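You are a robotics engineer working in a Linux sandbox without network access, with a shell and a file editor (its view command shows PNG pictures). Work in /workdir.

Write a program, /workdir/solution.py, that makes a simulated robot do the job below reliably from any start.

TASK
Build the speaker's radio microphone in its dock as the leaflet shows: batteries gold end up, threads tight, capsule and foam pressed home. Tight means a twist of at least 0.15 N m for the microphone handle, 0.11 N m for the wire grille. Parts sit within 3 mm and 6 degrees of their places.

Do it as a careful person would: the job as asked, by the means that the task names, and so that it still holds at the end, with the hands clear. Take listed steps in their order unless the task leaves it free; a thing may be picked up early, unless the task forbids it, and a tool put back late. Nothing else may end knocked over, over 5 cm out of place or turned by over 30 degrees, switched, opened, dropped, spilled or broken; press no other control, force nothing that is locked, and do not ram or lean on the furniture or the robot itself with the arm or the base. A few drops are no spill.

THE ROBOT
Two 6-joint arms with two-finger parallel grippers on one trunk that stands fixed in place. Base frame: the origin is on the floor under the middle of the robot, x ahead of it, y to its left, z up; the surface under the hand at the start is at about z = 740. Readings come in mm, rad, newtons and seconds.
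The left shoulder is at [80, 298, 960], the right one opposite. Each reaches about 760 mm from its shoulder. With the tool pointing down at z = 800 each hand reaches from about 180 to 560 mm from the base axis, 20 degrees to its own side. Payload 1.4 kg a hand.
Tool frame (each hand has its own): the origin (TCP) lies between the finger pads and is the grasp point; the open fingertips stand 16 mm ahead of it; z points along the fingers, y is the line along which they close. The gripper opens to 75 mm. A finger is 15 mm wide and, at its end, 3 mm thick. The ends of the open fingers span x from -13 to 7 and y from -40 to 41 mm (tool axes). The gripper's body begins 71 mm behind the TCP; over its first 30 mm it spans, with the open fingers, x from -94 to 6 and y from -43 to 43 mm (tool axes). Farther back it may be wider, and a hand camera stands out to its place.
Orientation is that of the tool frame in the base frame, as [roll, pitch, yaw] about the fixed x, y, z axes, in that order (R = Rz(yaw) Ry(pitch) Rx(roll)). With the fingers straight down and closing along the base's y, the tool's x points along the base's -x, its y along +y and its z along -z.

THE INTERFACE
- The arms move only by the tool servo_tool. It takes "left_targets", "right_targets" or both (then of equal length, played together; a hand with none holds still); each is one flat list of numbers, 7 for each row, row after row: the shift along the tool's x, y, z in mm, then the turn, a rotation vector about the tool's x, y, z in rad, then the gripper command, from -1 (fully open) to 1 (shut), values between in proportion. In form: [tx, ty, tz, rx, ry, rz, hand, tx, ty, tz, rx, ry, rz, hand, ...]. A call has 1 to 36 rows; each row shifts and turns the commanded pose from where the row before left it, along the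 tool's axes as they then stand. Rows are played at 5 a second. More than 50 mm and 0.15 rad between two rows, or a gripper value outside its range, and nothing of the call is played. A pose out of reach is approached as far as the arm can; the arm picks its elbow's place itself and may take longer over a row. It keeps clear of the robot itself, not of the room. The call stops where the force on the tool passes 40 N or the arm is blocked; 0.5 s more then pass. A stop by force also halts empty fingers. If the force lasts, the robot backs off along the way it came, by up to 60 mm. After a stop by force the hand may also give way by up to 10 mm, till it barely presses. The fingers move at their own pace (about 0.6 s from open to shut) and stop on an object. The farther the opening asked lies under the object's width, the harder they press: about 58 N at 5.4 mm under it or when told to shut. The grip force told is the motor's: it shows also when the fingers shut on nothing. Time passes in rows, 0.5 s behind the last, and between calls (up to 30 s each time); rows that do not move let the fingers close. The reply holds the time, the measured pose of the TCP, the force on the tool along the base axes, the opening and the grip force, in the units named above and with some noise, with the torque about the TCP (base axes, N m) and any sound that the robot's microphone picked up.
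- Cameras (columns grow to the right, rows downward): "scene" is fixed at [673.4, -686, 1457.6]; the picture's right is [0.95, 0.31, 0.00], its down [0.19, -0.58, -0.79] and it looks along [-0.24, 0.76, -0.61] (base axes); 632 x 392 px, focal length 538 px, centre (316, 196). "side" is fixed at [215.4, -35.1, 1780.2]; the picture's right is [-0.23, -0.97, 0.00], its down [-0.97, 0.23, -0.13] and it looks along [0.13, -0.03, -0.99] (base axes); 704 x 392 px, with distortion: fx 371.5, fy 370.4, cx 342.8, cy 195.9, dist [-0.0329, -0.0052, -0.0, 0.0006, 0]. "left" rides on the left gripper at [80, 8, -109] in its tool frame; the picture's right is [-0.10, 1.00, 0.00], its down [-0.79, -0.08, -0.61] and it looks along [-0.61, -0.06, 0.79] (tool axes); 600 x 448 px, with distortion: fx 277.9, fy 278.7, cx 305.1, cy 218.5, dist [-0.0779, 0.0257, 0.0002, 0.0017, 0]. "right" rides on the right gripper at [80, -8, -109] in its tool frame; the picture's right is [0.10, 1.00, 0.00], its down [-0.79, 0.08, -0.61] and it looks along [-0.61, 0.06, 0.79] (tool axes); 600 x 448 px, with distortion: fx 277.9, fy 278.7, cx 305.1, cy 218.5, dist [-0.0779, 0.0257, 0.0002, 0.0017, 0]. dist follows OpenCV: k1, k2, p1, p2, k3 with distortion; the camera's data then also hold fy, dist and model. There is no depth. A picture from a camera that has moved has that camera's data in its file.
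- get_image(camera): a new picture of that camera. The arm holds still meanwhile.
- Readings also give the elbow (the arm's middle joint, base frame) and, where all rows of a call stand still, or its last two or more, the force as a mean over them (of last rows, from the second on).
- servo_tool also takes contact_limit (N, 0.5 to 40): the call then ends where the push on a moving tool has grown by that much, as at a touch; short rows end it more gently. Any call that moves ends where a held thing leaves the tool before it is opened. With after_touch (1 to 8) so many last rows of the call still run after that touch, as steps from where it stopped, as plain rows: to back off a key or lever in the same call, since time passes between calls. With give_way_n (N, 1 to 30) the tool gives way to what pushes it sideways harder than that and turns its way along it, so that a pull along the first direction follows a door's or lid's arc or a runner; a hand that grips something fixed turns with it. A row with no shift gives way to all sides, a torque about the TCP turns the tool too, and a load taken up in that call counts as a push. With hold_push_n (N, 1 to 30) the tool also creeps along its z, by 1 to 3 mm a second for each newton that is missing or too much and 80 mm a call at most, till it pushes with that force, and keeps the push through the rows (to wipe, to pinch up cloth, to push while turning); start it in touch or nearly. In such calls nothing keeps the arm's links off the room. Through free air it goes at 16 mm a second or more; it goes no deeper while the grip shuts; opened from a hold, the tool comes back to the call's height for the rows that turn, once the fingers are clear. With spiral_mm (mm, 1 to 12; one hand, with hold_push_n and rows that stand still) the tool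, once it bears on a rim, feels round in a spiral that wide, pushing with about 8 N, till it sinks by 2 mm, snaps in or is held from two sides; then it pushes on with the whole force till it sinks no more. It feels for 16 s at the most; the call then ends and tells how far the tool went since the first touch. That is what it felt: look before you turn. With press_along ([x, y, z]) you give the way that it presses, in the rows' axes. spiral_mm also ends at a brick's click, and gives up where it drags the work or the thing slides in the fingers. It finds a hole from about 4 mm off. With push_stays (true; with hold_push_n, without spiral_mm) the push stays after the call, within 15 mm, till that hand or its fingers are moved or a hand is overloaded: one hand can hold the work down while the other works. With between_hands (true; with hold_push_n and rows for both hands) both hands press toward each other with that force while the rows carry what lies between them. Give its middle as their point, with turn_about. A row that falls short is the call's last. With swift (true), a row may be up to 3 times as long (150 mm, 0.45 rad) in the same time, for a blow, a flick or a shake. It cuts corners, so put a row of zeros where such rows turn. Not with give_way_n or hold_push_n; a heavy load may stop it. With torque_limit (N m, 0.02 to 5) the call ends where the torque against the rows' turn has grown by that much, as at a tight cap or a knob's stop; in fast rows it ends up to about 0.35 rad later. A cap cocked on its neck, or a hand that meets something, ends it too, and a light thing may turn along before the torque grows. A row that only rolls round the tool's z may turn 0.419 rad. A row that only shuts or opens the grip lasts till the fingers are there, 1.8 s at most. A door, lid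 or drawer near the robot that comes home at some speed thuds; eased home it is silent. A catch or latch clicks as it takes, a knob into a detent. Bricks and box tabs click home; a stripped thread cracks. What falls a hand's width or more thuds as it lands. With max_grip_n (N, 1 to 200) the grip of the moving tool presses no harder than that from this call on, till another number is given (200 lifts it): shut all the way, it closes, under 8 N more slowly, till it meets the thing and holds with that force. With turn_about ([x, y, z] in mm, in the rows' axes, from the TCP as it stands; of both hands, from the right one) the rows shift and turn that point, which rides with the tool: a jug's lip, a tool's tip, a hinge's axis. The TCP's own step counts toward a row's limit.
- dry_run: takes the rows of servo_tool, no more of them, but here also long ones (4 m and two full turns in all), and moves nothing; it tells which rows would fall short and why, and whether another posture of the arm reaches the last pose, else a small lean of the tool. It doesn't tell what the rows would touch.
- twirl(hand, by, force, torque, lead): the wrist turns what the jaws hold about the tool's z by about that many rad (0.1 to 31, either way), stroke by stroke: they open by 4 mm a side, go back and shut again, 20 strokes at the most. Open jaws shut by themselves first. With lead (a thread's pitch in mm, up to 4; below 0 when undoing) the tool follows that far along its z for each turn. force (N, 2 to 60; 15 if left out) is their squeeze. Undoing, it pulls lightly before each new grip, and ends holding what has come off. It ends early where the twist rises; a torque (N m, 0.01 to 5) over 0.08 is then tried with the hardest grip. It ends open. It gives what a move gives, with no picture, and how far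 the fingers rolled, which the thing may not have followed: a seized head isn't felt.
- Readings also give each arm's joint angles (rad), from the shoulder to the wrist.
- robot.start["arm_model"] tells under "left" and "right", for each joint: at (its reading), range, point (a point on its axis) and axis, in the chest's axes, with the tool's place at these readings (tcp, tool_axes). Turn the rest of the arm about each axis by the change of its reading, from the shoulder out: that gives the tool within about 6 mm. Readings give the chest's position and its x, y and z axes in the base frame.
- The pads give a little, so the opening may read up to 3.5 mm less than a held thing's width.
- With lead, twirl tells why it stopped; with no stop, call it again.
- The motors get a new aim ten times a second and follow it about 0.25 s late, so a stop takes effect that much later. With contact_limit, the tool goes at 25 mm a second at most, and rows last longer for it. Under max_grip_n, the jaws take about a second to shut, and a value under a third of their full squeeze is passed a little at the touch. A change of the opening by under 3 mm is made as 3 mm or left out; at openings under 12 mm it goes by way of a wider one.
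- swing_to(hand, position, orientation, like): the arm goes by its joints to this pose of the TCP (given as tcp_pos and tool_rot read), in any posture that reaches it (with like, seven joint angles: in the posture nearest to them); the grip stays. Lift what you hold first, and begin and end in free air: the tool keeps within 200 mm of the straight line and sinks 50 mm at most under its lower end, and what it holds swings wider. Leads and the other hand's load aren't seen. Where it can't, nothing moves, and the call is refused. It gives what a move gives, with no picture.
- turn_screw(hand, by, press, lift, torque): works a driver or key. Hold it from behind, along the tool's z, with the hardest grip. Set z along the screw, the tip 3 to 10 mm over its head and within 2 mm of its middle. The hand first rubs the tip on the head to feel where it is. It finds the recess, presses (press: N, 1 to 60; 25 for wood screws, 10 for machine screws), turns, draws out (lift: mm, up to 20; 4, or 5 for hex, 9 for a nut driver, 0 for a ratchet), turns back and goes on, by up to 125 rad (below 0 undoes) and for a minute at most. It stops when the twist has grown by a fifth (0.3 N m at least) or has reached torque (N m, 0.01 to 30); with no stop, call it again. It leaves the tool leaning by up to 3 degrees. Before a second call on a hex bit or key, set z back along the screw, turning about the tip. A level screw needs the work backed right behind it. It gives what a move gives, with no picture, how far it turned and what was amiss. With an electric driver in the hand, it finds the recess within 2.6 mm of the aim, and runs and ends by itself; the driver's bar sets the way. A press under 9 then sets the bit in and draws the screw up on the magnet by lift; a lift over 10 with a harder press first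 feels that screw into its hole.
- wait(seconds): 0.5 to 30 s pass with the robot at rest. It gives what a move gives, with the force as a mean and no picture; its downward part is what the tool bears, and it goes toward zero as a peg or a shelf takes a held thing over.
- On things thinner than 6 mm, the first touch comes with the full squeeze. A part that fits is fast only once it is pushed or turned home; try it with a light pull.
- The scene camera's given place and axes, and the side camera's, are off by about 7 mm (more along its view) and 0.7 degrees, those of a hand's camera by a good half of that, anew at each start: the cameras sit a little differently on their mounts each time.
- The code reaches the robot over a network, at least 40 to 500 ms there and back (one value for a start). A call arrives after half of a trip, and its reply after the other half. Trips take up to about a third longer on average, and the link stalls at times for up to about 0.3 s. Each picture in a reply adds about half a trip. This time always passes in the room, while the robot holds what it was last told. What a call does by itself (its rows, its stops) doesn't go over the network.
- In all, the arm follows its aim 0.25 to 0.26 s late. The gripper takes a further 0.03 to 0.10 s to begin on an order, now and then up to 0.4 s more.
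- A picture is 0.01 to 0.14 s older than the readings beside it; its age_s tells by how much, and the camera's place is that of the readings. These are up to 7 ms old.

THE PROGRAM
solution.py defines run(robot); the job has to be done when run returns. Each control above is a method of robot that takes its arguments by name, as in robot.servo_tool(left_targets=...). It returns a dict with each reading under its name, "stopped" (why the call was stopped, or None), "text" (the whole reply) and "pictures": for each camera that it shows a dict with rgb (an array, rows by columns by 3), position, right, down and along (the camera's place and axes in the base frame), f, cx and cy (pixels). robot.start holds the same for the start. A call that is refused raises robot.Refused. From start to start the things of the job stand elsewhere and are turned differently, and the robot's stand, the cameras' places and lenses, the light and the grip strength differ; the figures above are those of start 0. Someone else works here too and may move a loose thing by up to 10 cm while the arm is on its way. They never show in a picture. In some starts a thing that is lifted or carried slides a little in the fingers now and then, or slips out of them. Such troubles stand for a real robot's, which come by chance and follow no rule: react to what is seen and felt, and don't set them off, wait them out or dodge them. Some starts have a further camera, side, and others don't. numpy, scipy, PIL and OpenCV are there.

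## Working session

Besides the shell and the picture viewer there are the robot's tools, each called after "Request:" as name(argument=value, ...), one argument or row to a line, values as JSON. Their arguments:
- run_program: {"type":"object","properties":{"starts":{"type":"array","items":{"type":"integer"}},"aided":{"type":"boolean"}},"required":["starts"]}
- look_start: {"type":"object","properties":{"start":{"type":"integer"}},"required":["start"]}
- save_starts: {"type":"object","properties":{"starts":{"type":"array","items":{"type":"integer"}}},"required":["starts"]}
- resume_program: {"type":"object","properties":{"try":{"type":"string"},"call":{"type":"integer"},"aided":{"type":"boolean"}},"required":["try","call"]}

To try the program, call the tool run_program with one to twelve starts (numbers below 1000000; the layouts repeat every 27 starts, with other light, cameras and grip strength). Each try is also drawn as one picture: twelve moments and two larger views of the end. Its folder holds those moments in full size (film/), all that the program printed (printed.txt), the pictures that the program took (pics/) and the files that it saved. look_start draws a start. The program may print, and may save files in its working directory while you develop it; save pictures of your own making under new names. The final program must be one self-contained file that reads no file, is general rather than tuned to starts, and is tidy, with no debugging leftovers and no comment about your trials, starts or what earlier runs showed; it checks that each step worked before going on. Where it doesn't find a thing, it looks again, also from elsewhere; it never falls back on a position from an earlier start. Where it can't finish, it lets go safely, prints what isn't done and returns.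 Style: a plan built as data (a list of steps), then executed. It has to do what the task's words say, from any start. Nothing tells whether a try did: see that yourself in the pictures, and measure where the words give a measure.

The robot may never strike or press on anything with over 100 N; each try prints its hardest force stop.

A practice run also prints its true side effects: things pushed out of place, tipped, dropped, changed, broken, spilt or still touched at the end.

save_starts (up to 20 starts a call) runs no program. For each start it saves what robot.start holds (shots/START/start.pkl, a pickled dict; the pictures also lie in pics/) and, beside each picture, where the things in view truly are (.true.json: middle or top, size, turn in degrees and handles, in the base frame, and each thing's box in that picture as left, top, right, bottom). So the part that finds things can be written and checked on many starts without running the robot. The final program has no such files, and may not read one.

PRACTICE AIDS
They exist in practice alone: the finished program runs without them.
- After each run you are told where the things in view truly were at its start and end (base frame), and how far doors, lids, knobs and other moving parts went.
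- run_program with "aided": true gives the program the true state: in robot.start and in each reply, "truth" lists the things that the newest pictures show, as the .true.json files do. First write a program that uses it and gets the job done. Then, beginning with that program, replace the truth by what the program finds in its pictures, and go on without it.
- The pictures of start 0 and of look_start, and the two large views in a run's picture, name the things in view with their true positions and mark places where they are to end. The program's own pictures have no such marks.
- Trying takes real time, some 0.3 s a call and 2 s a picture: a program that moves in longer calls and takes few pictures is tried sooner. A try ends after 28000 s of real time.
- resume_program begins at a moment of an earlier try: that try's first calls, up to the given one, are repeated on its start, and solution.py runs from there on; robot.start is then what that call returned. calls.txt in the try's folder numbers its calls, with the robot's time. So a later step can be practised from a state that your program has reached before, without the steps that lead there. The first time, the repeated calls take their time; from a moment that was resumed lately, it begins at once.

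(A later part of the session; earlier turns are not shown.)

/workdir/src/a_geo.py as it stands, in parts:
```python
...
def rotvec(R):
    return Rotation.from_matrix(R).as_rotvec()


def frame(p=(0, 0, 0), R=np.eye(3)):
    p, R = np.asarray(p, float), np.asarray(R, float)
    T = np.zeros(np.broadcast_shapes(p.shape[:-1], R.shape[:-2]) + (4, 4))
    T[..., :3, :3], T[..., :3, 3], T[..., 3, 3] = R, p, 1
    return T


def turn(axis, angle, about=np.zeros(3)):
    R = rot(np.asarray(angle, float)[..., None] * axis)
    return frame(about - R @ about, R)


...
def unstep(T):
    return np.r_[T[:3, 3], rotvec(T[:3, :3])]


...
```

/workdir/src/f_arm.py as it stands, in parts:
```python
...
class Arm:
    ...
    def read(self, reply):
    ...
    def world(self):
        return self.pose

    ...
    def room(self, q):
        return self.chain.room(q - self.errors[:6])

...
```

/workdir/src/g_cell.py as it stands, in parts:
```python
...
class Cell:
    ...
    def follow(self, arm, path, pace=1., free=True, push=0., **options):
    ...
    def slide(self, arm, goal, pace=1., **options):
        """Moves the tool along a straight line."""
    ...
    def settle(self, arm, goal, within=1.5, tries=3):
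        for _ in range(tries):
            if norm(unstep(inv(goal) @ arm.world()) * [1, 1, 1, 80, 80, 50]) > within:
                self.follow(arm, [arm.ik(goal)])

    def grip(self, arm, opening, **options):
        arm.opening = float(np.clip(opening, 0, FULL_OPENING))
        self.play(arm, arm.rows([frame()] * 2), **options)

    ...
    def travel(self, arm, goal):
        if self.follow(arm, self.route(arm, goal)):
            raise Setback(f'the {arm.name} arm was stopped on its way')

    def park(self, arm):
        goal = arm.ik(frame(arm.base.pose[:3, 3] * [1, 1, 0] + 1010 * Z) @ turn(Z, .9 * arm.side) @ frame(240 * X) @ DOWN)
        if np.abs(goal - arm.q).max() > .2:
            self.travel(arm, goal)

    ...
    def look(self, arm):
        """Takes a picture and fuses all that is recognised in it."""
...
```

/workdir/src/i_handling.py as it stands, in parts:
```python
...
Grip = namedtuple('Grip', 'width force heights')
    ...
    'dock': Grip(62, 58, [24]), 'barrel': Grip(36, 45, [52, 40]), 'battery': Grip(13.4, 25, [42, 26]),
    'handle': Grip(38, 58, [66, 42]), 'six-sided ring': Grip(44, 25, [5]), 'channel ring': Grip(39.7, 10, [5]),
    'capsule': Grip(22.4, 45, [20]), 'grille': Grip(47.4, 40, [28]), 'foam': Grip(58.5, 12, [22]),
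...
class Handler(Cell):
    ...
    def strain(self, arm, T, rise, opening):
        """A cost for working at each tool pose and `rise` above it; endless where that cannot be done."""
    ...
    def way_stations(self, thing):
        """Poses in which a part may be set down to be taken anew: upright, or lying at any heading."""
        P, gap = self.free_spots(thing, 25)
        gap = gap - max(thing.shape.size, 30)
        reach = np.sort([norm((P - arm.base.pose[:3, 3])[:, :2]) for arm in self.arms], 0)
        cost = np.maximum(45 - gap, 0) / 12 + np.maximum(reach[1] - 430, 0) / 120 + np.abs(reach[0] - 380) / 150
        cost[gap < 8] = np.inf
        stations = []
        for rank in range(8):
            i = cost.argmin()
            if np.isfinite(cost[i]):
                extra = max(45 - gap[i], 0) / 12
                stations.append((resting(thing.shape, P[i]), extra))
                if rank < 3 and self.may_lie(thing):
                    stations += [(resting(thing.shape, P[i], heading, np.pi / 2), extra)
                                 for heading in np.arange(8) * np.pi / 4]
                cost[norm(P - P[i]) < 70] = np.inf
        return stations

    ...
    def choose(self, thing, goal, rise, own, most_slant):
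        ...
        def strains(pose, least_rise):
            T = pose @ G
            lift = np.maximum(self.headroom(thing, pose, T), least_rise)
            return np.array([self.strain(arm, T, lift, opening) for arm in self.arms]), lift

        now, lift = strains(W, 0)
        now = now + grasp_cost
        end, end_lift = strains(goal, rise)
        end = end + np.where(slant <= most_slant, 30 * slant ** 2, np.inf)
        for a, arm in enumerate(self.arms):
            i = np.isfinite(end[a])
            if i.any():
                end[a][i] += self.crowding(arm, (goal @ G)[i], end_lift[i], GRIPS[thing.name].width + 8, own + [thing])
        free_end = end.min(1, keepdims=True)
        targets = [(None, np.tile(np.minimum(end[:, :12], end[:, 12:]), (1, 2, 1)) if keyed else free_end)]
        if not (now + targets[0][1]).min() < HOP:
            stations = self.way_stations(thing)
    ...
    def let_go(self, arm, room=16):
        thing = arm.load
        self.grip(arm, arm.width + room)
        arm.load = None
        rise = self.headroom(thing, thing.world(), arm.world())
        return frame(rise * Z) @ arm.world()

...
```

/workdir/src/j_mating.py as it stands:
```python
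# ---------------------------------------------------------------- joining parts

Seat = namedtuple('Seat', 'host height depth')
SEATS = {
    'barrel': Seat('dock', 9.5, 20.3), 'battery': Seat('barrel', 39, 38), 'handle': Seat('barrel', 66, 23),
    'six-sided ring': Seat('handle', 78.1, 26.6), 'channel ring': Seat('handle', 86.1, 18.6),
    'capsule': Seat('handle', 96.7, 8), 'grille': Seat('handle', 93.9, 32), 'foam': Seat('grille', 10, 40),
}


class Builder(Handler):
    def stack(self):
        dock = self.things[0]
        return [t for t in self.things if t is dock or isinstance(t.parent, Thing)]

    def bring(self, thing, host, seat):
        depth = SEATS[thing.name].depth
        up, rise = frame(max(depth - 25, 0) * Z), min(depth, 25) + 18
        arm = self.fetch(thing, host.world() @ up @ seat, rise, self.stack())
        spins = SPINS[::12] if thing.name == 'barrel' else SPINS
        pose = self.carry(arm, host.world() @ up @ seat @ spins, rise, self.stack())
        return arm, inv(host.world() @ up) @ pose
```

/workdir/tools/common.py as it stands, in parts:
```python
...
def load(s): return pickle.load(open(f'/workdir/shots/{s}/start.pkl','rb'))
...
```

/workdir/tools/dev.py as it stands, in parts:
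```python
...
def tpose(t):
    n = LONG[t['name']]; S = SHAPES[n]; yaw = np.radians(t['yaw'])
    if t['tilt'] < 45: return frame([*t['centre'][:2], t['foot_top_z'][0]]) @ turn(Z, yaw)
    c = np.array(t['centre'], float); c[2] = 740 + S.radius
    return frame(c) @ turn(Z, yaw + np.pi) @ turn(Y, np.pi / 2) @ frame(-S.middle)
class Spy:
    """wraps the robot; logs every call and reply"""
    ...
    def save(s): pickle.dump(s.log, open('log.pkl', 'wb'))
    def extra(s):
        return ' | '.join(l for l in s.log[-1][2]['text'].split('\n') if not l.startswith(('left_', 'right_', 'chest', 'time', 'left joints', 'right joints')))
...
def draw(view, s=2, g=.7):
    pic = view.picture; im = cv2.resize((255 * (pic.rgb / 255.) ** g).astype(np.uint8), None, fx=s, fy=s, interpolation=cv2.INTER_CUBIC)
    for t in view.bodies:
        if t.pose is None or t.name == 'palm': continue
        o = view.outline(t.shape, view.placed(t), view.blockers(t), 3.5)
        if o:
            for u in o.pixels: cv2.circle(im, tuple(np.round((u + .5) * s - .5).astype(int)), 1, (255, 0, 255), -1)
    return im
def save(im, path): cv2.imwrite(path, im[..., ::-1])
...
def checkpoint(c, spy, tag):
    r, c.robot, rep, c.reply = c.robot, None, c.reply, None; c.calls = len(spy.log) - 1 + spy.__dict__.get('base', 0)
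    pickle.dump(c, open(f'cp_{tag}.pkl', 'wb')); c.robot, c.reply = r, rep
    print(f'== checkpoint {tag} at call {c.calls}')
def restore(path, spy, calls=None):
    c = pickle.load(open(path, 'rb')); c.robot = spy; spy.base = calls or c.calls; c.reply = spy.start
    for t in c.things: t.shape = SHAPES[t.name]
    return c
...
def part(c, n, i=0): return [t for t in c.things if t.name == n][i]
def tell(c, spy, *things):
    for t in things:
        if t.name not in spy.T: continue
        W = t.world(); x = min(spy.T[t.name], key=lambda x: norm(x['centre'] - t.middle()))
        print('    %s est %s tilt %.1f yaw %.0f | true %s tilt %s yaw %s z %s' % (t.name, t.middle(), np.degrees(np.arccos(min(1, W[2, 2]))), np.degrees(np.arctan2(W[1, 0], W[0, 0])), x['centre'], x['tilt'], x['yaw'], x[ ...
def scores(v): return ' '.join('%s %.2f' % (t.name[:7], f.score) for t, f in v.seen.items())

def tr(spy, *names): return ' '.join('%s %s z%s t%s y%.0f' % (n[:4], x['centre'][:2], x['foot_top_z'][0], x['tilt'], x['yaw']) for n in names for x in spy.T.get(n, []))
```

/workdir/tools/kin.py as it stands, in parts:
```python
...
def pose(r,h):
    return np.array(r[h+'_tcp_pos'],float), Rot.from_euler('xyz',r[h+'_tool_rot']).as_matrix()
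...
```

View /workdir/runs/017_start16/vsixa.png

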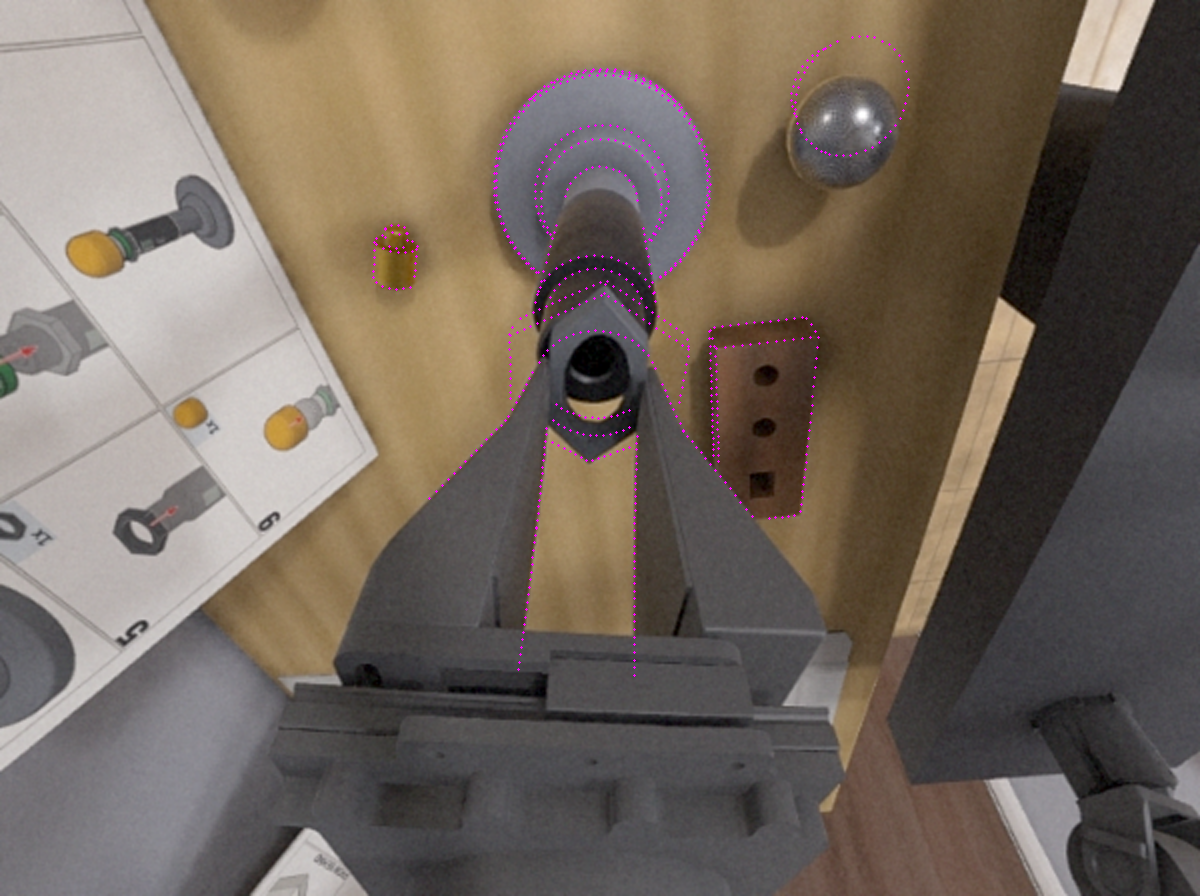

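```bash
cd /workdir && python3 - <<'E'
p='src/i_handling.py'; s=open(p).read()
s=s.replace("end = end + np.where(slant <= most_slant, 30 * slant ** 2, np.inf)","end = end + np.where(slant <= most_slant, 3 * (slant / most_slant) ** 2, np.inf)")
s=s.replace("'six-sided ring': Grip(44, 25, [5])","'six-sided ring': Grip(44, 1.5, [5])").replace("'channel ring': Grip(39.7, 10, [5])","'channel ring': Grip(39.7, 15, [5])")
open(p,'w').write(s)
p='src/j_mating.py'; s=open(p).read()
s=s.replace("rise, self.stack())\n        spins","rise, self.stack(), 1.6 if thing.name == 'capsule' else .3)\n        spins")
open(p,'w').write(s)
E
cat > solution.py <<'E'
exec(open('/workdir/tools/dev.py').read())
def run(robot):
    sys.stdout=open('out.txt','w',buffering=1)
    spy=Spy(robot); c=restore('/workdir/runs/017_start16/cp_cha_over.pkl',spy); c.__class__=Builder
    try:
        dock,barrel,handle=part(c,'dock'),part(c,'barrel'),part(c,'handle'); a=c.arms[1]; b=a.load
        c.slide(a,frame(-25*Z)@a.world(),.1,free=False)
        up=c.let_go(a); b.put(handle,frame(86.1*Z),[.4,.4,1.5,.01,.01,.05]); c.slide(a,up,.5); v=c.look(a); print(scores(v)); tell(c,spy,b,handle); print(b.pose[:3,3])
        g=part(c,'grille'); tell(c,spy,g); g.lay(tpose(spy.T['grille'][0]),4,.05)
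        checkpoint(c,spy,'rings')
        sd=c.set_down
        def set_down(arm,pose):
            b=arm.load; print('set down',arm.name,unstep(arm.load.pose),pose[:3,3],pose[:3,2]); tell(c,spy,b); v=sd(arm,pose); print(scores(v)); tell(c,spy,b); return v
        for n in ('capsule',):
            b=part(c,n); S=SEATS[n]; c.set_down=set_down
            a,seat=c.bring(b,handle,frame([0,0,S.height])); print(n,a.name,a.width,unstep(b.pose),a.world()[:3,2]*100); del c.set_down
            def at(h): return handle.world()@frame(h*Z)@seat@inv(b.pose)
            def show(h): print(h,(a.world()-at(0))[:3,3],a.force,tr(spy,n,'handle'),spy.extra()[38:])
            v=c.look(a); print(scores(v))
            c.slide(a,at(S.depth+5),.3); c.settle(a,at(S.depth+5),1.2); v=c.look(a); print(scores(v)); tell(c,spy,b,handle); save(draw(v),f'v{n[:3]}a.png')
            checkpoint(c,spy,n[:3]+'_over')
            for h in np.r_[S.depth+2,S.depth,S.depth-3,np.linspace(S.depth-6,-10,3)]:
                c.slide(a,at(h),.1,free=False); show(round(h))
            v=c.look(a); print(scores(v)); tell(c,spy,b,handle); save(draw(v),f'v{n[:3]}b.png')
            checkpoint(c,spy,'capsule_in')
    finally: spy.save()
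E
```

```text
(no output)
```

Request:
resume_program(
  try="017_start16",
  call=255,
  aided=true,
)

```text
start 16: the program ran to its end; ended at 455 s after 29 calls; force stops 0; side effects: rm capsule is still touched; picture: runs/018_start16/film.png
truly, at the start (base frame, mm): microphone dock middle [402.0, -94.0, 755.0], turned -11.0 degrees; battery barrel middle [198.0, -29.0, 778.0], turned -150.0 degrees; slim battery middle [522.0, -6.0, 765.0], turned -92.0 degrees; slim battery middle [232.0, 73.0, 765.0], turned 179.0 degrees; six-sided ring middle [446.0, 54.0, 744.0], turned 48.0 degrees; channel ring middle [412.0, -331.0, 744.0], turned 156.0 degrees; microphone handle middle [440.0, 183.0, 760.0], turned -128.0 degrees; microphone capsule middle [501.0, -88.0, 751.0], turned -113.0 degrees; wire grille middle [266.0, -120.0, 766.0], turned -41.0 degrees; foam windscreen middle [495.0, -253.0, 763.0], turned 103.0 degrees; cell holder middle [298.0, 63.0, 753.0], turned -90.0 degrees; capsule holder middle [298.0, -222.0, 748.0], turned -90.0 degrees; pizza box inner wall middle [326.0, 318.0, 741.0], turned to 0.0 degrees (shut 90.0, open 0.0); pizza box wall top middle [326.0, 346.0, 741.0], turned to -0.0 degrees (shut 90.0, open 0.0); pizza box front wall middle [326.0, 374.0, 741.0], turned to -0.0 degrees (shut 90.0, open 0.0); pizza box left front ear middle [215.0, 374.0, 741.0], turned to -0.0 degrees (shut 90.0, open 0.0)
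truly, at the end (base frame, mm): microphone dock middle [382.0, -104.0, 755.0], turned 45.0 degrees; battery barrel middle [382.0, -104.0, 788.0], turned 45.0 degrees; six-sided ring middle [383.0, -104.0, 897.0], turned -19.0 degrees; channel ring middle [383.0, -105.0, 906.0], turned 106.0 degrees; microphone handle middle [383.0, -104.0, 867.0], turned 177.0 degrees; microphone capsule middle [383.0, -105.0, 929.0], turned -148.0 degrees; wire grille middle [266.0, -120.0, 766.0], turned -41.0 degrees; foam windscreen middle [495.0, -253.0, 763.0], turned 103.0 degrees; capsule holder middle [298.0, -222.0, 748.0], turned -90.0 degrees; cell holder middle [298.0, 63.0, 753.0], turned -90.0 degrees; folded blue t-shirt middle [289.0, -587.0, 769.0], turned -89.0 degrees; folded blue t-shirt middle [285.0, -585.0, 749.0], turned -91.0 degrees; leaflet middle [672.0, -155.0, 873.0], turned -89.0 degrees
truly, parts that move: pizza box inner wall turns from 90 (shut) to 0 (open) degrees: 0 at the start, 0 to 0 on the way, 0 at the end; pizza box wall top turns from 90 (shut) to 0 (open) degrees: -0 at the start, -0 to -0 on the way, -0 at the end; pizza box front wall turns from 90 (shut) to 0 (open) degrees: -0 at the start, -0 to -0 on the way, -0 at the end; pizza box left front ear turns from 90 (shut) to 0 (open) degrees: -0 at the start, -0 to -0 on the way, -0 at the end; pizza box left side turns from 90 (shut) to 0 (open) degrees: 0 at the start, 0 to 0 on the way, 0 at the end; pizza box left back ear turns from 90 (shut) to 0 (open) degrees: 0 at the start, 0 to 0 on the way, 0 at the end; pizza box back wall turns from 90 (shut) to 0 (open) degrees: -0 at the start, -0 to -0 on the way, -0 at the end
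```

```bash
cd /workdir && cat $(ls -d runs/* | tail -1)/out.txt
```

```text
handle 0.59 dock 0.57 barrel 0.54 six-sid 0.20 grille 0.12 foam 0.93 capsule 0.77 capsule 0.68
    channel ring est [ 381.8 -105.3  904.3] tilt 0.3 yaw 46 | true [382.0, -104.0, 906.0] tilt 0 yaw 106.0 z [902.0, 911.0]
    handle est [ 381.9 -105.1  866.6] tilt 0.3 yaw 46 | true [382.0, -103.0, 867.0] tilt 0 yaw 177.0 z [815.0, 920.0]
[ 0.   0.  86.1]
    grille est [ 264.2 -136.7  766. ] tilt 0.0 yaw -41 | true [266.0, -120.0, 766.0] tilt 0 yaw -41.0 z [740.0, 792.0]
== checkpoint rings at call 259
capsule left 21.6 [-12.1  -0.1  22.7  -2.6   0.3  -1.5] [ 82.1  23.9 -51.8]
handle 0.70 cell ho 0.69 dock 0.43 barrel 0.83 six-sid 0.19 capsule 0.76 foam 0.83
handle 0.81 cell ho 0.68 dock 0.46 barrel 0.69 six-sid 0.42 capsule 0.73 foam 0.84
    capsule est [ 381.4 -105.4  937.4] tilt 0.4 yaw 31 | true [381.0, -104.0, 938.0] tilt 0 yaw -148.0 z [922.0, 955.0]
    handle est [ 381.9 -105.   866.6] tilt 0.3 yaw 46 | true [382.0, -103.0, 867.0] tilt 0 yaw 177.0 z [815.0, 920.0]
== checkpoint cap_over at call 277
10 [-0.4 -0.5 11.2] [-0.5 -0.4  0.9] caps [381.0, -104.0] z922.0 t0 y-148 hand [382.0, -103.0] z815.0 t0 y177 
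8 [ 0.2 -0.7 10.6] [ 1.  -1.1  0.5] caps [381.0, -105.0] z921.0 t0 y-148 hand [382.0, -103.0] z815.0 t0 y177 
5 [-0.9  0.6  5.3] [-0.4  0.8  0.6] caps [381.0, -103.0] z915.0 t0 y-148 hand [382.0, -103.0] z815.0 t0 y177 
2 [-0.2 -0.5  1.6] [ 0.4 -0.4  0.8] caps [381.0, -104.0] z912.0 t1 y-149 hand [382.0, -104.0] z815.0 t0 y177 
-4 [-0.4  0.1  0.7] [-0.1  2.6  1.3] caps [381.0, -104.0] z912.0 t0 y-148 hand [382.0, -103.0] z815.0 t0 y177 
-10 [ 0.4 -1.7  0.6] [-0.2  0.5  2.7] caps [383.0, -105.0] z912.0 t2 y-148 hand [383.0, -104.0] z814.0 t1 y177 
cell ho 0.70 dock 0.38 barrel 0.68 six-sid 0.34 capsule 0.71 foam 0.86
    capsule est [ 383.3 -106.2  927.4] tilt 2.0 yaw 31 | true [383.0, -105.0, 929.0] tilt 2 yaw -148.0 z [912.0, 946.0]
    handle est [ 381.9 -105.   866.6] tilt 0.3 yaw 46 | true [383.0, -104.0, 867.0] tilt 1 yaw 177.0 z [814.0, 920.0]
== checkpoint capsule_in at call 284
```

```bash
cd /workdir && cat > solution.py <<'E'
exec(open('/workdir/tools/dev.py').read())
def run(robot):
    sys.stdout=open('out.txt','w',buffering=1)
    spy=Spy(robot); c=restore('/workdir/runs/018_start16/cp_capsule_in.pkl',spy); c.__class__=Builder
    try:
        dock,barrel,handle=part(c,'dock'),part(c,'barrel'),part(c,'handle'); a=c.arms[0]; b=a.load
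        def show(h): print(h,a.world()[:3,3],a.force,tr(spy,b.name,'handle'),spy.extra()[38:])
        c.follow(a,[a.q],free=False)
        up=c.let_go(a); b.put(handle,frame(96.7*Z),[.4,.4,1.5,.01,.01,.05]); c.slide(a,up,.5); v=c.look(a); print(scores(v)); tell(c,spy,b,handle); print(b.pose[:3,3]); save(draw(v,3),'v1.png')
        c.park(a); a=c.arms[1]
        T=b.world()@frame(22*Z)@SPINS@DOWN@frame(-6*Z); cost=c.strain(a,T,40,44)+.3*np.abs(np.nan_to_num(a.ik(T))[:,5]); i=cost.argmin(); G=inv(b.world())@T[i]
        a.opening=44; c.travel(a,a.ik(frame(40*Z)@T[i])); v=c.look(a); print(scores(v)); save(draw(v,3),'v2.png')
        c.slide(a,b.world()@G,.4); c.settle(a,b.world()@G,1.5); c.grip(a,0,max_grip_n=58); show('gripped'); checkpoint(c,spy,'press')
        q=a.q.copy()
        for f in (3,6,9,12,15,18,21,24,27,30,33,0,-3,0):
            c.follow(a,[q],.3,free=False,push=f); show(f)
        c.grip(a,44); c.slide(a,frame(40*Z)@a.world(),.5); v=c.look(a); print(scores(v)); tell(c,spy,b,handle); save(draw(v,3),'v3.png')
        checkpoint(c,spy,'pressed')
    finally: spy.save()
E
```

```text
(no output)
```

Request:
resume_program(
  try="018_start16",
  call=284,
  aided=true,
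)

```text
start 16: the program ran to its end; ended at 497 s after 27 calls; force stops 0; side effects: none; picture: runs/019_start16/film.png
truly, at the start (base frame, mm): microphone dock middle [402.0, -94.0, 755.0], turned -11.0 degrees; battery barrel middle [198.0, -29.0, 778.0], turned -150.0 degrees; slim battery middle [522.0, -6.0, 765.0], turned -92.0 degrees; slim battery middle [232.0, 73.0, 765.0], turned 179.0 degrees; six-sided ring middle [446.0, 54.0, 744.0], turned 48.0 degrees; channel ring middle [412.0, -331.0, 744.0], turned 156.0 degrees; microphone handle middle [440.0, 183.0, 760.0], turned -128.0 degrees; microphone capsule middle [501.0, -88.0, 751.0], turned -113.0 degrees; wire grille middle [266.0, -120.0, 766.0], turned -41.0 degrees; foam windscreen middle [495.0, -253.0, 763.0], turned 103.0 degrees; cell holder middle [298.0, 63.0, 753.0], turned -90.0 degrees; capsule holder middle [298.0, -222.0, 748.0], turned -90.0 degrees; pizza box inner wall middle [326.0, 318.0, 741.0], turned to 0.0 degrees (shut 90.0, open 0.0); pizza box wall top middle [326.0, 346.0, 741.0], turned to -0.0 degrees (shut 90.0, open 0.0); pizza box front wall middle [326.0, 374.0, 741.0], turned to -0.0 degrees (shut 90.0, open 0.0); pizza box left front ear middle [215.0, 374.0, 741.0], turned to -0.0 degrees (shut 90.0, open 0.0)
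truly, at the end (base frame, mm): microphone dock middle [382.0, -104.0, 755.0], turned 45.0 degrees; battery barrel middle [382.0, -104.0, 787.0], turned 45.0 degrees; six-sided ring middle [382.0, -104.0, 897.0], turned -19.0 degrees; channel ring middle [382.0, -105.0, 906.0], turned 106.0 degrees; microphone handle middle [382.0, -104.0, 867.0], turned 177.0 degrees; microphone capsule middle [382.0, -104.0, 927.0], turned -149.0 degrees; wire grille middle [266.0, -120.0, 766.0], turned -41.0 degrees; foam windscreen middle [495.0, -253.0, 763.0], turned 103.0 degrees; capsule holder middle [298.0, -222.0, 748.0], turned -90.0 degrees; pizza box left side middle [215.0, 491.0, 741.0], turned to 0.0 degrees (shut 90.0, open 0.0); cell holder middle [298.0, 63.0, 753.0], turned -90.0 degrees; pizza box middle [326.0, 491.0, 741.0], turned 0.0 degrees; pizza box left back ear middle [215.0, 607.0, 741.0], turned to 0.0 degrees (shut 90.0, open 0.0); pizza box left front ear middle [215.0, 374.0, 741.0], turned to -0.0 degrees (shut 90.0, open 0.0); pizza box back wall middle [326.0, 608.0, 741.0], turned to -0.0 degrees (shut 90.0, open 0.0); pizza box front wall middle [326.0, 374.0, 741.0], turned to -0.0 degrees (shut 90.0, open 0.0)
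truly, parts that move: pizza box inner wall turns from 90 (shut) to 0 (open) degrees: 0 at the start, 0 to 0 on the way, 0 at the end; pizza box wall top turns from 90 (shut) to 0 (open) degrees: -0 at the start, -0 to -0 on the way, -0 at the end; pizza box front wall turns from 90 (shut) to 0 (open) degrees: -0 at the start, -0 to -0 on the way, -0 at the end; pizza box left front ear turns from 90 (shut) to 0 (open) degrees: -0 at the start, -0 to -0 on the way, -0 at the end; pizza box left side turns from 90 (shut) to 0 (open) degrees: 0 at the start, 0 to 0 on the way, 0 at the end; pizza box left back ear turns from 90 (shut) to 0 (open) degrees: 0 at the start, 0 to 0 on the way, 0 at the end; pizza box back wall turns from 90 (shut) to 0 (open) degrees: -0 at the start, -0 to -0 on the way, -0 at the end
```

```bash
cd /workdir && d=$(ls -d runs/* | tail -1); cat $d/out.txt; python3 - <<E
import cv2,numpy as np
ims=[cv2.imread('$d/'+n)[280:880,650:1200] for n in ('v1.png','v2.png')]+[cv2.imread('runs/018_start16/vcapa.png')[200:800,350:900]]
cv2.imwrite('view/a.png',np.hstack(ims))
E
```

```text
handle 0.73 cell ho 0.65 dock 0.41 barrel 0.72 six-sid 0.44 capsule 0.77 foam 0.79
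    capsule est [ 382.  -105.3  927.1] tilt 0.3 yaw 46 | true [382.0, -104.0, 928.0] tilt 0 yaw -149.0 z [912.0, 945.0]
    handle est [ 381.9 -105.1  866.6] tilt 0.3 yaw 46 | true [382.0, -103.0, 867.0] tilt 0 yaw 177.0 z [815.0, 920.0]
[ 0.2 -0.2 97.9]
handle 0.58 cell ho 0.40 dock 0.59 barrel 0.77 six-sid 0.25 capsule 0.67 channel 0.67 grille 0.70 capsule 0.66
gripped [ 383.1 -104.7  939.4] [ 1.2 -0.8  1.7] caps [382.0, -103.0] z912.0 t1 y-149 hand [382.0, -103.0] z815.0 t0 y177 
== checkpoint press at call 294
3 [ 382.9 -104.7  938.9] [-0.2 -0.2  4.3] caps [382.0, -104.0] z912.0 t1 y-149 hand [382.0, -103.0] z815.0 t0 y177 
6 [ 382.9 -104.8  938.8] [1.  0.9 9.4] caps [382.0, -103.0] z912.0 t1 y-149 hand [382.0, -103.0] z815.0 t0 y177 
9 [ 382.6 -104.5  938.4] [ 0.1 -0.1 11.2] caps [382.0, -104.0] z912.0 t1 y-149 hand [382.0, -103.0] z815.0 t0 y177 
12 [ 382.8 -104.8  937.8] [-0.9  0.6 13.2] caps [382.0, -104.0] z911.0 t1 y-149 hand [382.0, -103.0] z815.0 t0 y177 
15 [ 381.6 -104.8  936.6] [-0.9 -1.  14.8] caps [382.0, -104.0] z911.0 t0 y-149 hand [382.0, -104.0] z815.0 t0 y177 dest at 40 N
18 [ 381.5 -105.   936.7] [ 0.   1.4 14.9] caps [382.0, -104.0] z911.0 t0 y-149 hand [382.0, -104.0] z814.0 t0 y177 
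21 [ 381.4 -105.2  936.4] [ 0.  -0.4 16.7] caps [382.0, -104.0] z911.0 t0 y-149 hand [382.0, -104.0] z814.0 t0 y177 
24 [ 381.2 -105.   936.2] [ 1.5  0.1 21.2] caps [382.0, -104.0] z911.0 t0 y-149 hand [382.0, -104.0] z814.0 t0 y177 
27 [ 380.2 -106.1  934.8] [ 0.6 -0.2 21.4] caps [382.0, -104.0] z911.0 t0 y-149 hand [382.0, -104.0] z814.0 t0 y177 
30 [ 380.  -106.2  934. ] [ 0.1  0.9 25.9] caps [382.0, -104.0] z911.0 t0 y-149 hand [382.0, -104.0] z814.0 t0 y177 
33 [ 379.1 -106.1  930.3] [ 0.1 -0.1 27.4] caps [382.0, -104.0] z910.0 t1 y-149 hand [382.0, -104.0] z814.0 t0 y177 
0 [ 382.6 -106.5  938.8] [ 0.3  0.  -1.5] caps [381.0, -105.0] z911.0 t1 y-149 hand [382.0, -104.0] z814.0 t0 y177 
-3 [ 382.  -105.5  938.8] [-0.2 -0.4 -3.2] caps [381.0, -105.0] z911.0 t0 y-149 hand [381.0, -104.0] z815.0 t0 y177 
0 [ 381.3 -105.1  938.5] [-0.5 -0.7  0. ] caps [381.0, -105.0] z911.0 t0 y-149 hand [381.0, -104.0] z815.0 t0 y177 
handle 0.64 cell ho 0.40 dock 0.65 barrel 0.81 six-sid 0.29 capsule 0.39 channel 0.63 grille 0.73 capsule 0.69
    capsule est [ 382.1 -105.2  926.8] tilt 0.7 yaw 46 | true [382.0, -104.0, 927.0] tilt 0 yaw -149.0 z [911.0, 944.0]
    handle est [ 381.9 -105.1  866.8] tilt 0.3 yaw 46 | true [382.0, -104.0, 867.0] tilt 0 yaw 177.0 z [815.0, 920.0]
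== checkpoint pressed at call 311
```

View /workdir/view/a.png

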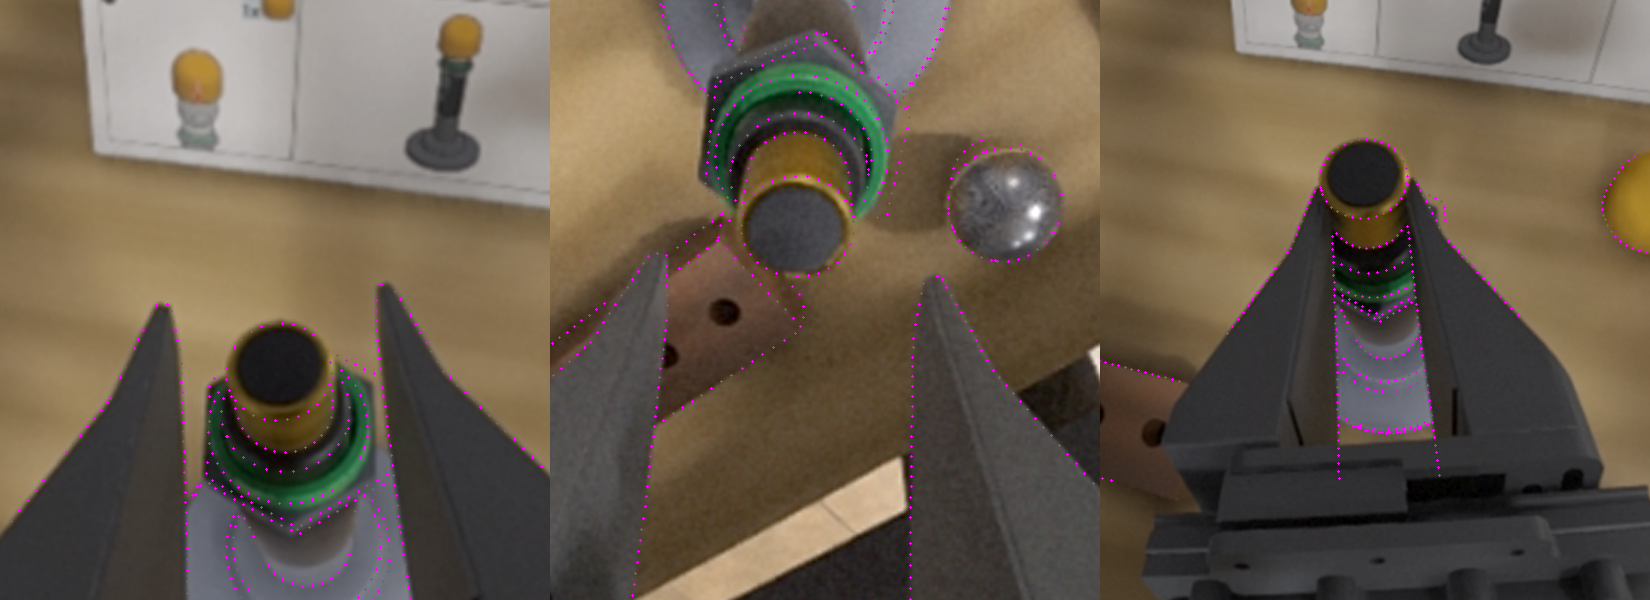

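```bash
cd /workdir && python3 - <<'E'
import pickle
L=pickle.load(open('runs/019_start16/log.pkl','rb'))
for i,(n,k,r) in enumerate(L):
    if 'click' in r['text'] or 'sound' in r['text']: print(i,[l for l in r['text'].split('\n') if not l.startswith(('left','right','chest'))],[x for x in r if not x.startswith(('left','right','chest'))], r.get('sound'))
E
sed -i "s/return ' | '.join(l for l in s.log\[-1\]\[2\]\['text'\].split('\\\\n') if not l.startswith((/return ' | '.join(l for l in s.log[-1][2]['text'].split('\\\\n') if not l.startswith(('stops so', /" tools/dev.py; grep -n "stops so" tools/dev.py
cat > solution.py <<'E'
exec(open('/workdir/tools/dev.py').read())
def run(robot):
    sys.stdout=open('out.txt','w',buffering=1)
    spy=Spy(robot); c=restore('/workdir/runs/019_start16/cp_pressed.pkl',spy); c.__class__=Builder
    try:
        dock,barrel,handle=part(c,'dock'),part(c,'barrel'),part(c,'handle')
        n='grille'; b=part(c,n); S=SEATS[n]
        a,seat=c.bring(b,handle,frame([0,0,S.height])); print(n,a.name,a.width,unstep(b.pose),a.world()[:3,2]*100)
        def at(h): return handle.world()@frame(h*Z)@seat@inv(b.pose)
        def show(h): print(h,(a.world()-at(0))[:3,3],a.force,'tq',c.reply[a.name+'_ft_torque'][2],tr(spy,n,'handle'),spy.extra())
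        v=c.look(a); print(scores(v))
        c.slide(a,at(S.depth+7),.3); c.settle(a,at(S.depth+7),1.2); v=c.look(a); print(scores(v)); tell(c,spy,b,handle); save(draw(v),f'v{n[:3]}a.png')
        checkpoint(c,spy,n[:3]+'_over')
        for h in (25,16,12,8,4,0,-4):
            c.slide(a,at(h),.1,free=False); show(round(h))
        v=c.look(a); print(scores(v)); tell(c,spy,b,handle); save(draw(v),f'v{n[:3]}b.png')
        checkpoint(c,spy,'grille_on')
    finally: spy.save()
E
```

```text
33:        return ' | '.join(l for l in s.log[-1][2]['text'].split('\n') if not l.startswith(('stops so', 'left_', 'right_', 'chest', 'time', 'left joints', 'right joints')))
```

Request:
resume_program(
  try="019_start16",
  call=311,
  aided=true,
)

```text
start 16: the program ran to its end; ended at 527 s after 21 calls; force stops 0; side effects: rm grille is still touched; picture: runs/020_start16/film.png
truly, at the start (base frame, mm): microphone dock middle [402.0, -94.0, 755.0], turned -11.0 degrees; battery barrel middle [198.0, -29.0, 778.0], turned -150.0 degrees; slim battery middle [522.0, -6.0, 765.0], turned -92.0 degrees; slim battery middle [232.0, 73.0, 765.0], turned 179.0 degrees; six-sided ring middle [446.0, 54.0, 744.0], turned 48.0 degrees; channel ring middle [412.0, -331.0, 744.0], turned 156.0 degrees; microphone handle middle [440.0, 183.0, 760.0], turned -128.0 degrees; microphone capsule middle [501.0, -88.0, 751.0], turned -113.0 degrees; wire grille middle [266.0, -120.0, 766.0], turned -41.0 degrees; foam windscreen middle [495.0, -253.0, 763.0], turned 103.0 degrees; cell holder middle [298.0, 63.0, 753.0], turned -90.0 degrees; capsule holder middle [298.0, -222.0, 748.0], turned -90.0 degrees; pizza box inner wall middle [326.0, 318.0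, 741.0], turned to 0.0 degrees (shut 90.0, open 0.0); pizza box wall top middle [326.0, 346.0, 741.0], turned to -0.0 degrees (shut 90.0, open 0.0); pizza box front wall middle [326.0, 374.0, 741.0], turned to -0.0 degrees (shut 90.0, open 0.0); pizza box left front ear middle [215.0, 374.0, 741.0], turned to -0.0 degrees (shut 90.0, open 0.0)
truly, at the end (base frame, mm): microphone dock middle [382.0, -104.0, 755.0], turned 45.0 degrees; battery barrel middle [382.0, -103.0, 788.0], turned 45.0 degrees; six-sided ring middle [383.0, -101.0, 897.0], turned -19.0 degrees; channel ring middle [382.0, -102.0, 906.0], turned 106.0 degrees; microphone handle middle [382.0, -102.0, 867.0], turned 177.0 degrees; microphone capsule middle [382.0, -101.0, 927.0], turned -149.0 degrees; wire grille middle [382.0, -100.0, 941.0], turned -58.0 degrees; foam windscreen middle [495.0, -253.0, 763.0], turned 103.0 degrees; capsule holder middle [298.0, -222.0, 748.0], turned -90.0 degrees; cell holder middle [298.0, 63.0, 753.0], turned -90.0 degrees; pizza box left side middle [215.0, 491.0, 741.0], turned to 0.0 degrees (shut 90.0, open 0.0); pizza box middle [326.0, 491.0, 741.0], turned 0.0 degrees; pizza box left front ear middle [215.0, 374.0, 741.0], turned to -0.0 degrees (shut 90.0, open 0.0); leaflet middle [672.0, -155.0, 873.0], turned -89.0 degrees; pizza box front wall middle [326.0, 374.0, 741.0], turned to -0.0 degrees (shut 90.0, open 0.0); pizza box back wall middle [326.0, 608.0, 741.0], turned to -0.0 degrees (shut 90.0, open 0.0)
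truly, parts that move: pizza box inner wall turns from 90 (shut) to 0 (open) degrees: 0 at the start, 0 to 0 on the way, 0 at the end; pizza box wall top turns from 90 (shut) to 0 (open) degrees: -0 at the start, -0 to -0 on the way, -0 at the end; pizza box front wall turns from 90 (shut) to 0 (open) degrees: -0 at the start, -0 to -0 on the way, -0 at the end; pizza box left front ear turns from 90 (shut) to 0 (open) degrees: -0 at the start, -0 to -0 on the way, -0 at the end; pizza box left side turns from 90 (shut) to 0 (open) degrees: 0 at the start, 0 to 0 on the way, 0 at the end; pizza box left back ear turns from 90 (shut) to 0 (open) degrees: 0 at the start, 0 to 0 on the way, 0 at the end; pizza box back wall turns from 90 (shut) to 0 (open) degrees: -0 at the start, -0 to -0 on the way, -0 at the end
```

```bash
cd /workdir && d=$(ls -d runs/* | tail -1); cat $d/out.txt
```

```text
grille right 47.7 [ 1.4 -0.1 25.8  0.8  3.   0. ] [   0.5    2.1 -100. ]
grille 0.66 handle 0.61 dock 0.66 barrel 0.47 six-sid 0.31 capsule 0.33 foam 0.91 capsule 0.72
handle 0.71 grille 0.69 dock 0.63 barrel 0.51 six-sid 0.29 capsule 0.71 foam 0.90 capsule 0.79
    grille est [ 380.4 -105.4  972.7] tilt 0.2 yaw -58 | true [379.0, -105.0, 971.0] tilt 2 yaw -58.0 z [944.0, 998.0]
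    handle est [ 382.  -105.   866.2] tilt 0.3 yaw 47 | true [382.0, -104.0, 867.0] tilt 0 yaw 177.0 z [815.0, 920.0]
== checkpoint gri_over at call 324
25 [ 1.2  1.1 25.9] [0.2 0.3 0.4] tq -0.03 gril [382.0, -104.0] z931.0 t2 y-58 hand [382.0, -104.0] z815.0 t0 y177 
16 [ 0.1  0.8 18. ] [ 1.6  0.8 -0.2] tq 0.01 gril [381.0, -104.0] z922.0 t2 y-58 hand [382.0, -104.0] z815.0 t0 y177 
12 [ 0.2  0.2 11.8] [ 0.7  0.1 -1.2] tq 0.03 gril [381.0, -105.0] z917.0 t2 y-58 hand [382.0, -104.0] z815.0 t0 y177 
8 [0.8 0.9 9.1] [-0.1  0.8  1.3] tq -0.04 gril [381.0, -104.0] z915.0 t0 y-58 hand [381.0, -104.0] z815.0 t0 y177 
4 [1.  1.8 9. ] [ 1.2 -0.5  6.8] tq -0.01 gril [381.0, -103.0] z915.0 t0 y-59 hand [381.0, -103.0] z815.0 t0 y177 
0 [0.7 2.9 8.4] [0.6 0.5 6.4] tq -0.02 gril [381.0, -103.0] z915.0 t0 y-58 hand [382.0, -103.0] z814.0 t0 y177 
-4 [1.9 4.3 8.2] [-0.5 -0.1  7.9] tq 0.01 gril [382.0, -100.0] z915.0 t1 y-58 hand [382.0, -102.0] z814.0 t1 y177 
handle 0.44 grille 0.63 dock 0.62 six-sid 0.44 barrel 0.49 foam 0.89 capsule 0.80
    grille est [ 383.  -100.4  941.8] tilt 1.8 yaw -58 | true [382.0, -100.0, 941.0] tilt 1 yaw -58.0 z [915.0, 968.0]
    handle est [ 382.  -105.   866.2] tilt 0.3 yaw 47 | true [382.0, -102.0, 867.0] tilt 1 yaw 177.0 z [814.0, 920.0]
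== checkpoint grille_on at call 332
```

```bash
cd /workdir && python3 - <<'E'
import pickle
L=pickle.load(open('runs/019_start16/log.pkl','rb'))
for i,(n,k,r) in enumerate(L):
    e=[l for l in r['text'].split('\n') if not l.startswith(('left','right','chest','time','stops so'))]
    if e and i: print(i,e,{x:r[x] for x in r if not x.startswith(('left','right','chest','text','truth','pictures'))})
E
cat > solution.py <<'E'
exec(open('/workdir/tools/dev.py').read())
def run(robot):
    sys.stdout=open('out.txt','w',buffering=1)
    spy=Spy(robot); c=restore('/workdir/runs/020_start16/cp_grille_on.pkl',spy); c.__class__=Builder
    try:
        dock,barrel,handle,b=part(c,'dock'),part(c,'barrel'),part(c,'handle'),part(c,'grille'); a=c.arms[1]
        def show(tag):
            rel=(spy.T['grille'][0]['yaw']-spy.T['handle'][0]['yaw'])%360
            print(tag,'q6 %.2f z %.1f'%(a.q[5],a.world()[2,3]),a.force,'tq %.3f'%c.reply['right_ft_torque'][2],'rel',rel,tr(spy,'grille','handle'),spy.extra())
        axis=dock.world()[:3,3].copy(); T0=a.world().copy(); T0[:2,3]+=(axis-b.world()[:3,3])[:2]
        c.follow(a,[a.ik(T0)],free=False); show('rest')
        ang=np.arange(-45,46)*.1; ok=a.room(a.ik(turn(Z,-ang,axis)@T0))>.06; lo=ang[ok][np.argmax(ang[ok]>-9)]
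        i=45
        while ok[i-1]: i-=1
        j=45
        while ok[j+1]: j+=1
        lo,hi=ang[i],ang[j]; print(lo,hi)
        now=0
        def go(ang,push=0,free=False,pace=1,**k):
            nonlocal now
            path=a.ik(turn(Z,-np.linspace(now,ang,int(abs(ang-now)/.125)+2)[1:],axis)@T0); now=ang
            return c.follow(a,path,pace,free=free,push=push,**k)
        for k in range(8):
            st=go(hi,4,torque_limit=.1); show('fwd')
            if st: break
            c.grip(a,60); go(lo,free=True); c.grip(a,0,max_grip_n=58)
        c.grip(a,60); now=-rotvec(a.world()[:3,:3]@T0[:3,:3].T)[2]; go(lo+1,free=True); c.grip(a,0,max_grip_n=58); show('back')
        checkpoint(c,spy,'near')
        for i in range(22):
            go(now+.07,14); show(i)
    finally: spy.save()
E
```

```text
4 ['taken'] {'stopped': None, 'taken': ''}
7 ['taken'] {'stopped': None, 'taken': ''}
15 ['heard: snap'] {'stopped': None, 'time': 483.4, 'heard': 'snap', 'stops so far': '1, the hardest at 40 N'}
27 ['taken'] {'stopped': None, 'taken': ''}
```

Request:
resume_program(
  try="020_start16",
  call=332,
  aided=true,
)

```text
start 16: the program ran to its end; ended at 617 s after 39 calls; force stops 0; side effects: rm grille is still touched; picture: runs/021_start16/film.png
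truly, at the start (base frame, mm): microphone dock middle [402.0, -94.0, 755.0], turned -11.0 degrees; battery barrel middle [198.0, -29.0, 778.0], turned -150.0 degrees; slim battery middle [522.0, -6.0, 765.0], turned -92.0 degrees; slim battery middle [232.0, 73.0, 765.0], turned 179.0 degrees; six-sided ring middle [446.0, 54.0, 744.0], turned 48.0 degrees; channel ring middle [412.0, -331.0, 744.0], turned 156.0 degrees; microphone handle middle [440.0, 183.0, 760.0], turned -128.0 degrees; microphone capsule middle [501.0, -88.0, 751.0], turned -113.0 degrees; wire grille middle [266.0, -120.0, 766.0], turned -41.0 degrees; foam windscreen middle [495.0, -253.0, 763.0], turned 103.0 degrees; cell holder middle [298.0, 63.0, 753.0], turned -90.0 degrees; capsule holder middle [298.0, -222.0, 748.0], turned -90.0 degrees; pizza box inner wall middle [326.0, 318.0, 741.0], turned to 0.0 degrees (shut 90.0, open 0.0); pizza box wall top middle [326.0, 346.0, 741.0], turned to -0.0 degrees (shut 90.0, open 0.0); pizza box front wall middle [326.0, 374.0, 741.0], turned to -0.0 degrees (shut 90.0, open 0.0); pizza box left front ear middle [215.0, 374.0, 741.0], turned to -0.0 degrees (shut 90.0, open 0.0)
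truly, at the end (base frame, mm): microphone dock middle [382.0, -102.0, 755.0], turned 14.0 degrees; battery barrel middle [382.0, -102.0, 787.0], turned 10.0 degrees; six-sided ring middle [382.0, -103.0, 897.0], turned -81.0 degrees; channel ring middle [382.0, -102.0, 906.0], turned 44.0 degrees; microphone handle middle [382.0, -102.0, 867.0], turned 115.0 degrees; microphone capsule middle [382.0, -102.0, 927.0], turned 149.0 degrees; wire grille middle [382.0, -102.0, 937.0], turned -120.0 degrees; foam windscreen middle [495.0, -253.0, 763.0], turned 103.0 degrees; capsule holder middle [298.0, -222.0, 748.0], turned -90.0 degrees; cell holder middle [298.0, 63.0, 753.0], turned -90.0 degrees; pizza box left side middle [215.0, 491.0, 741.0], turned to 0.0 degrees (shut 90.0, open 0.0); pizza box middle [326.0, 491.0, 741.0], turned 0.0 degrees; pizza box left back ear middle [215.0, 607.0, 741.0], turned to 0.0 degrees (shut 90.0, open 0.0); pizza box left front ear middle [215.0, 374.0, 741.0], turned to -0.0 degrees (shut 90.0, open 0.0); leaflet middle [672.0, -155.0, 873.0], turned -89.0 degrees; pizza box front wall middle [326.0, 374.0, 741.0], turned to -0.0 degrees (shut 90.0, open 0.0)
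truly, parts that move: pizza box inner wall turns from 90 (shut) to 0 (open) degrees: 0 at the start, 0 to 0 on the way, 0 at the end; pizza box wall top turns from 90 (shut) to 0 (open) degrees: -0 at the start, -0 to -0 on the way, -0 at the end; pizza box front wall turns from 90 (shut) to 0 (open) degrees: -0 at the start, -0 to -0 on the way, -0 at the end; pizza box left front ear turns from 90 (shut) to 0 (open) degrees: -0 at the start, -0 to -0 on the way, -0 at the end; pizza box left side turns from 90 (shut) to 0 (open) degrees: 0 at the start, 0 to 0 on the way, 0 at the end; pizza box left back ear turns from 90 (shut) to 0 (open) degrees: 0 at the start, 0 to 0 on the way, 0 at the end; pizza box back wall turns from 90 (shut) to 0 (open) degrees: -0 at the start, -0 to -0 on the way, -0 at the end
```

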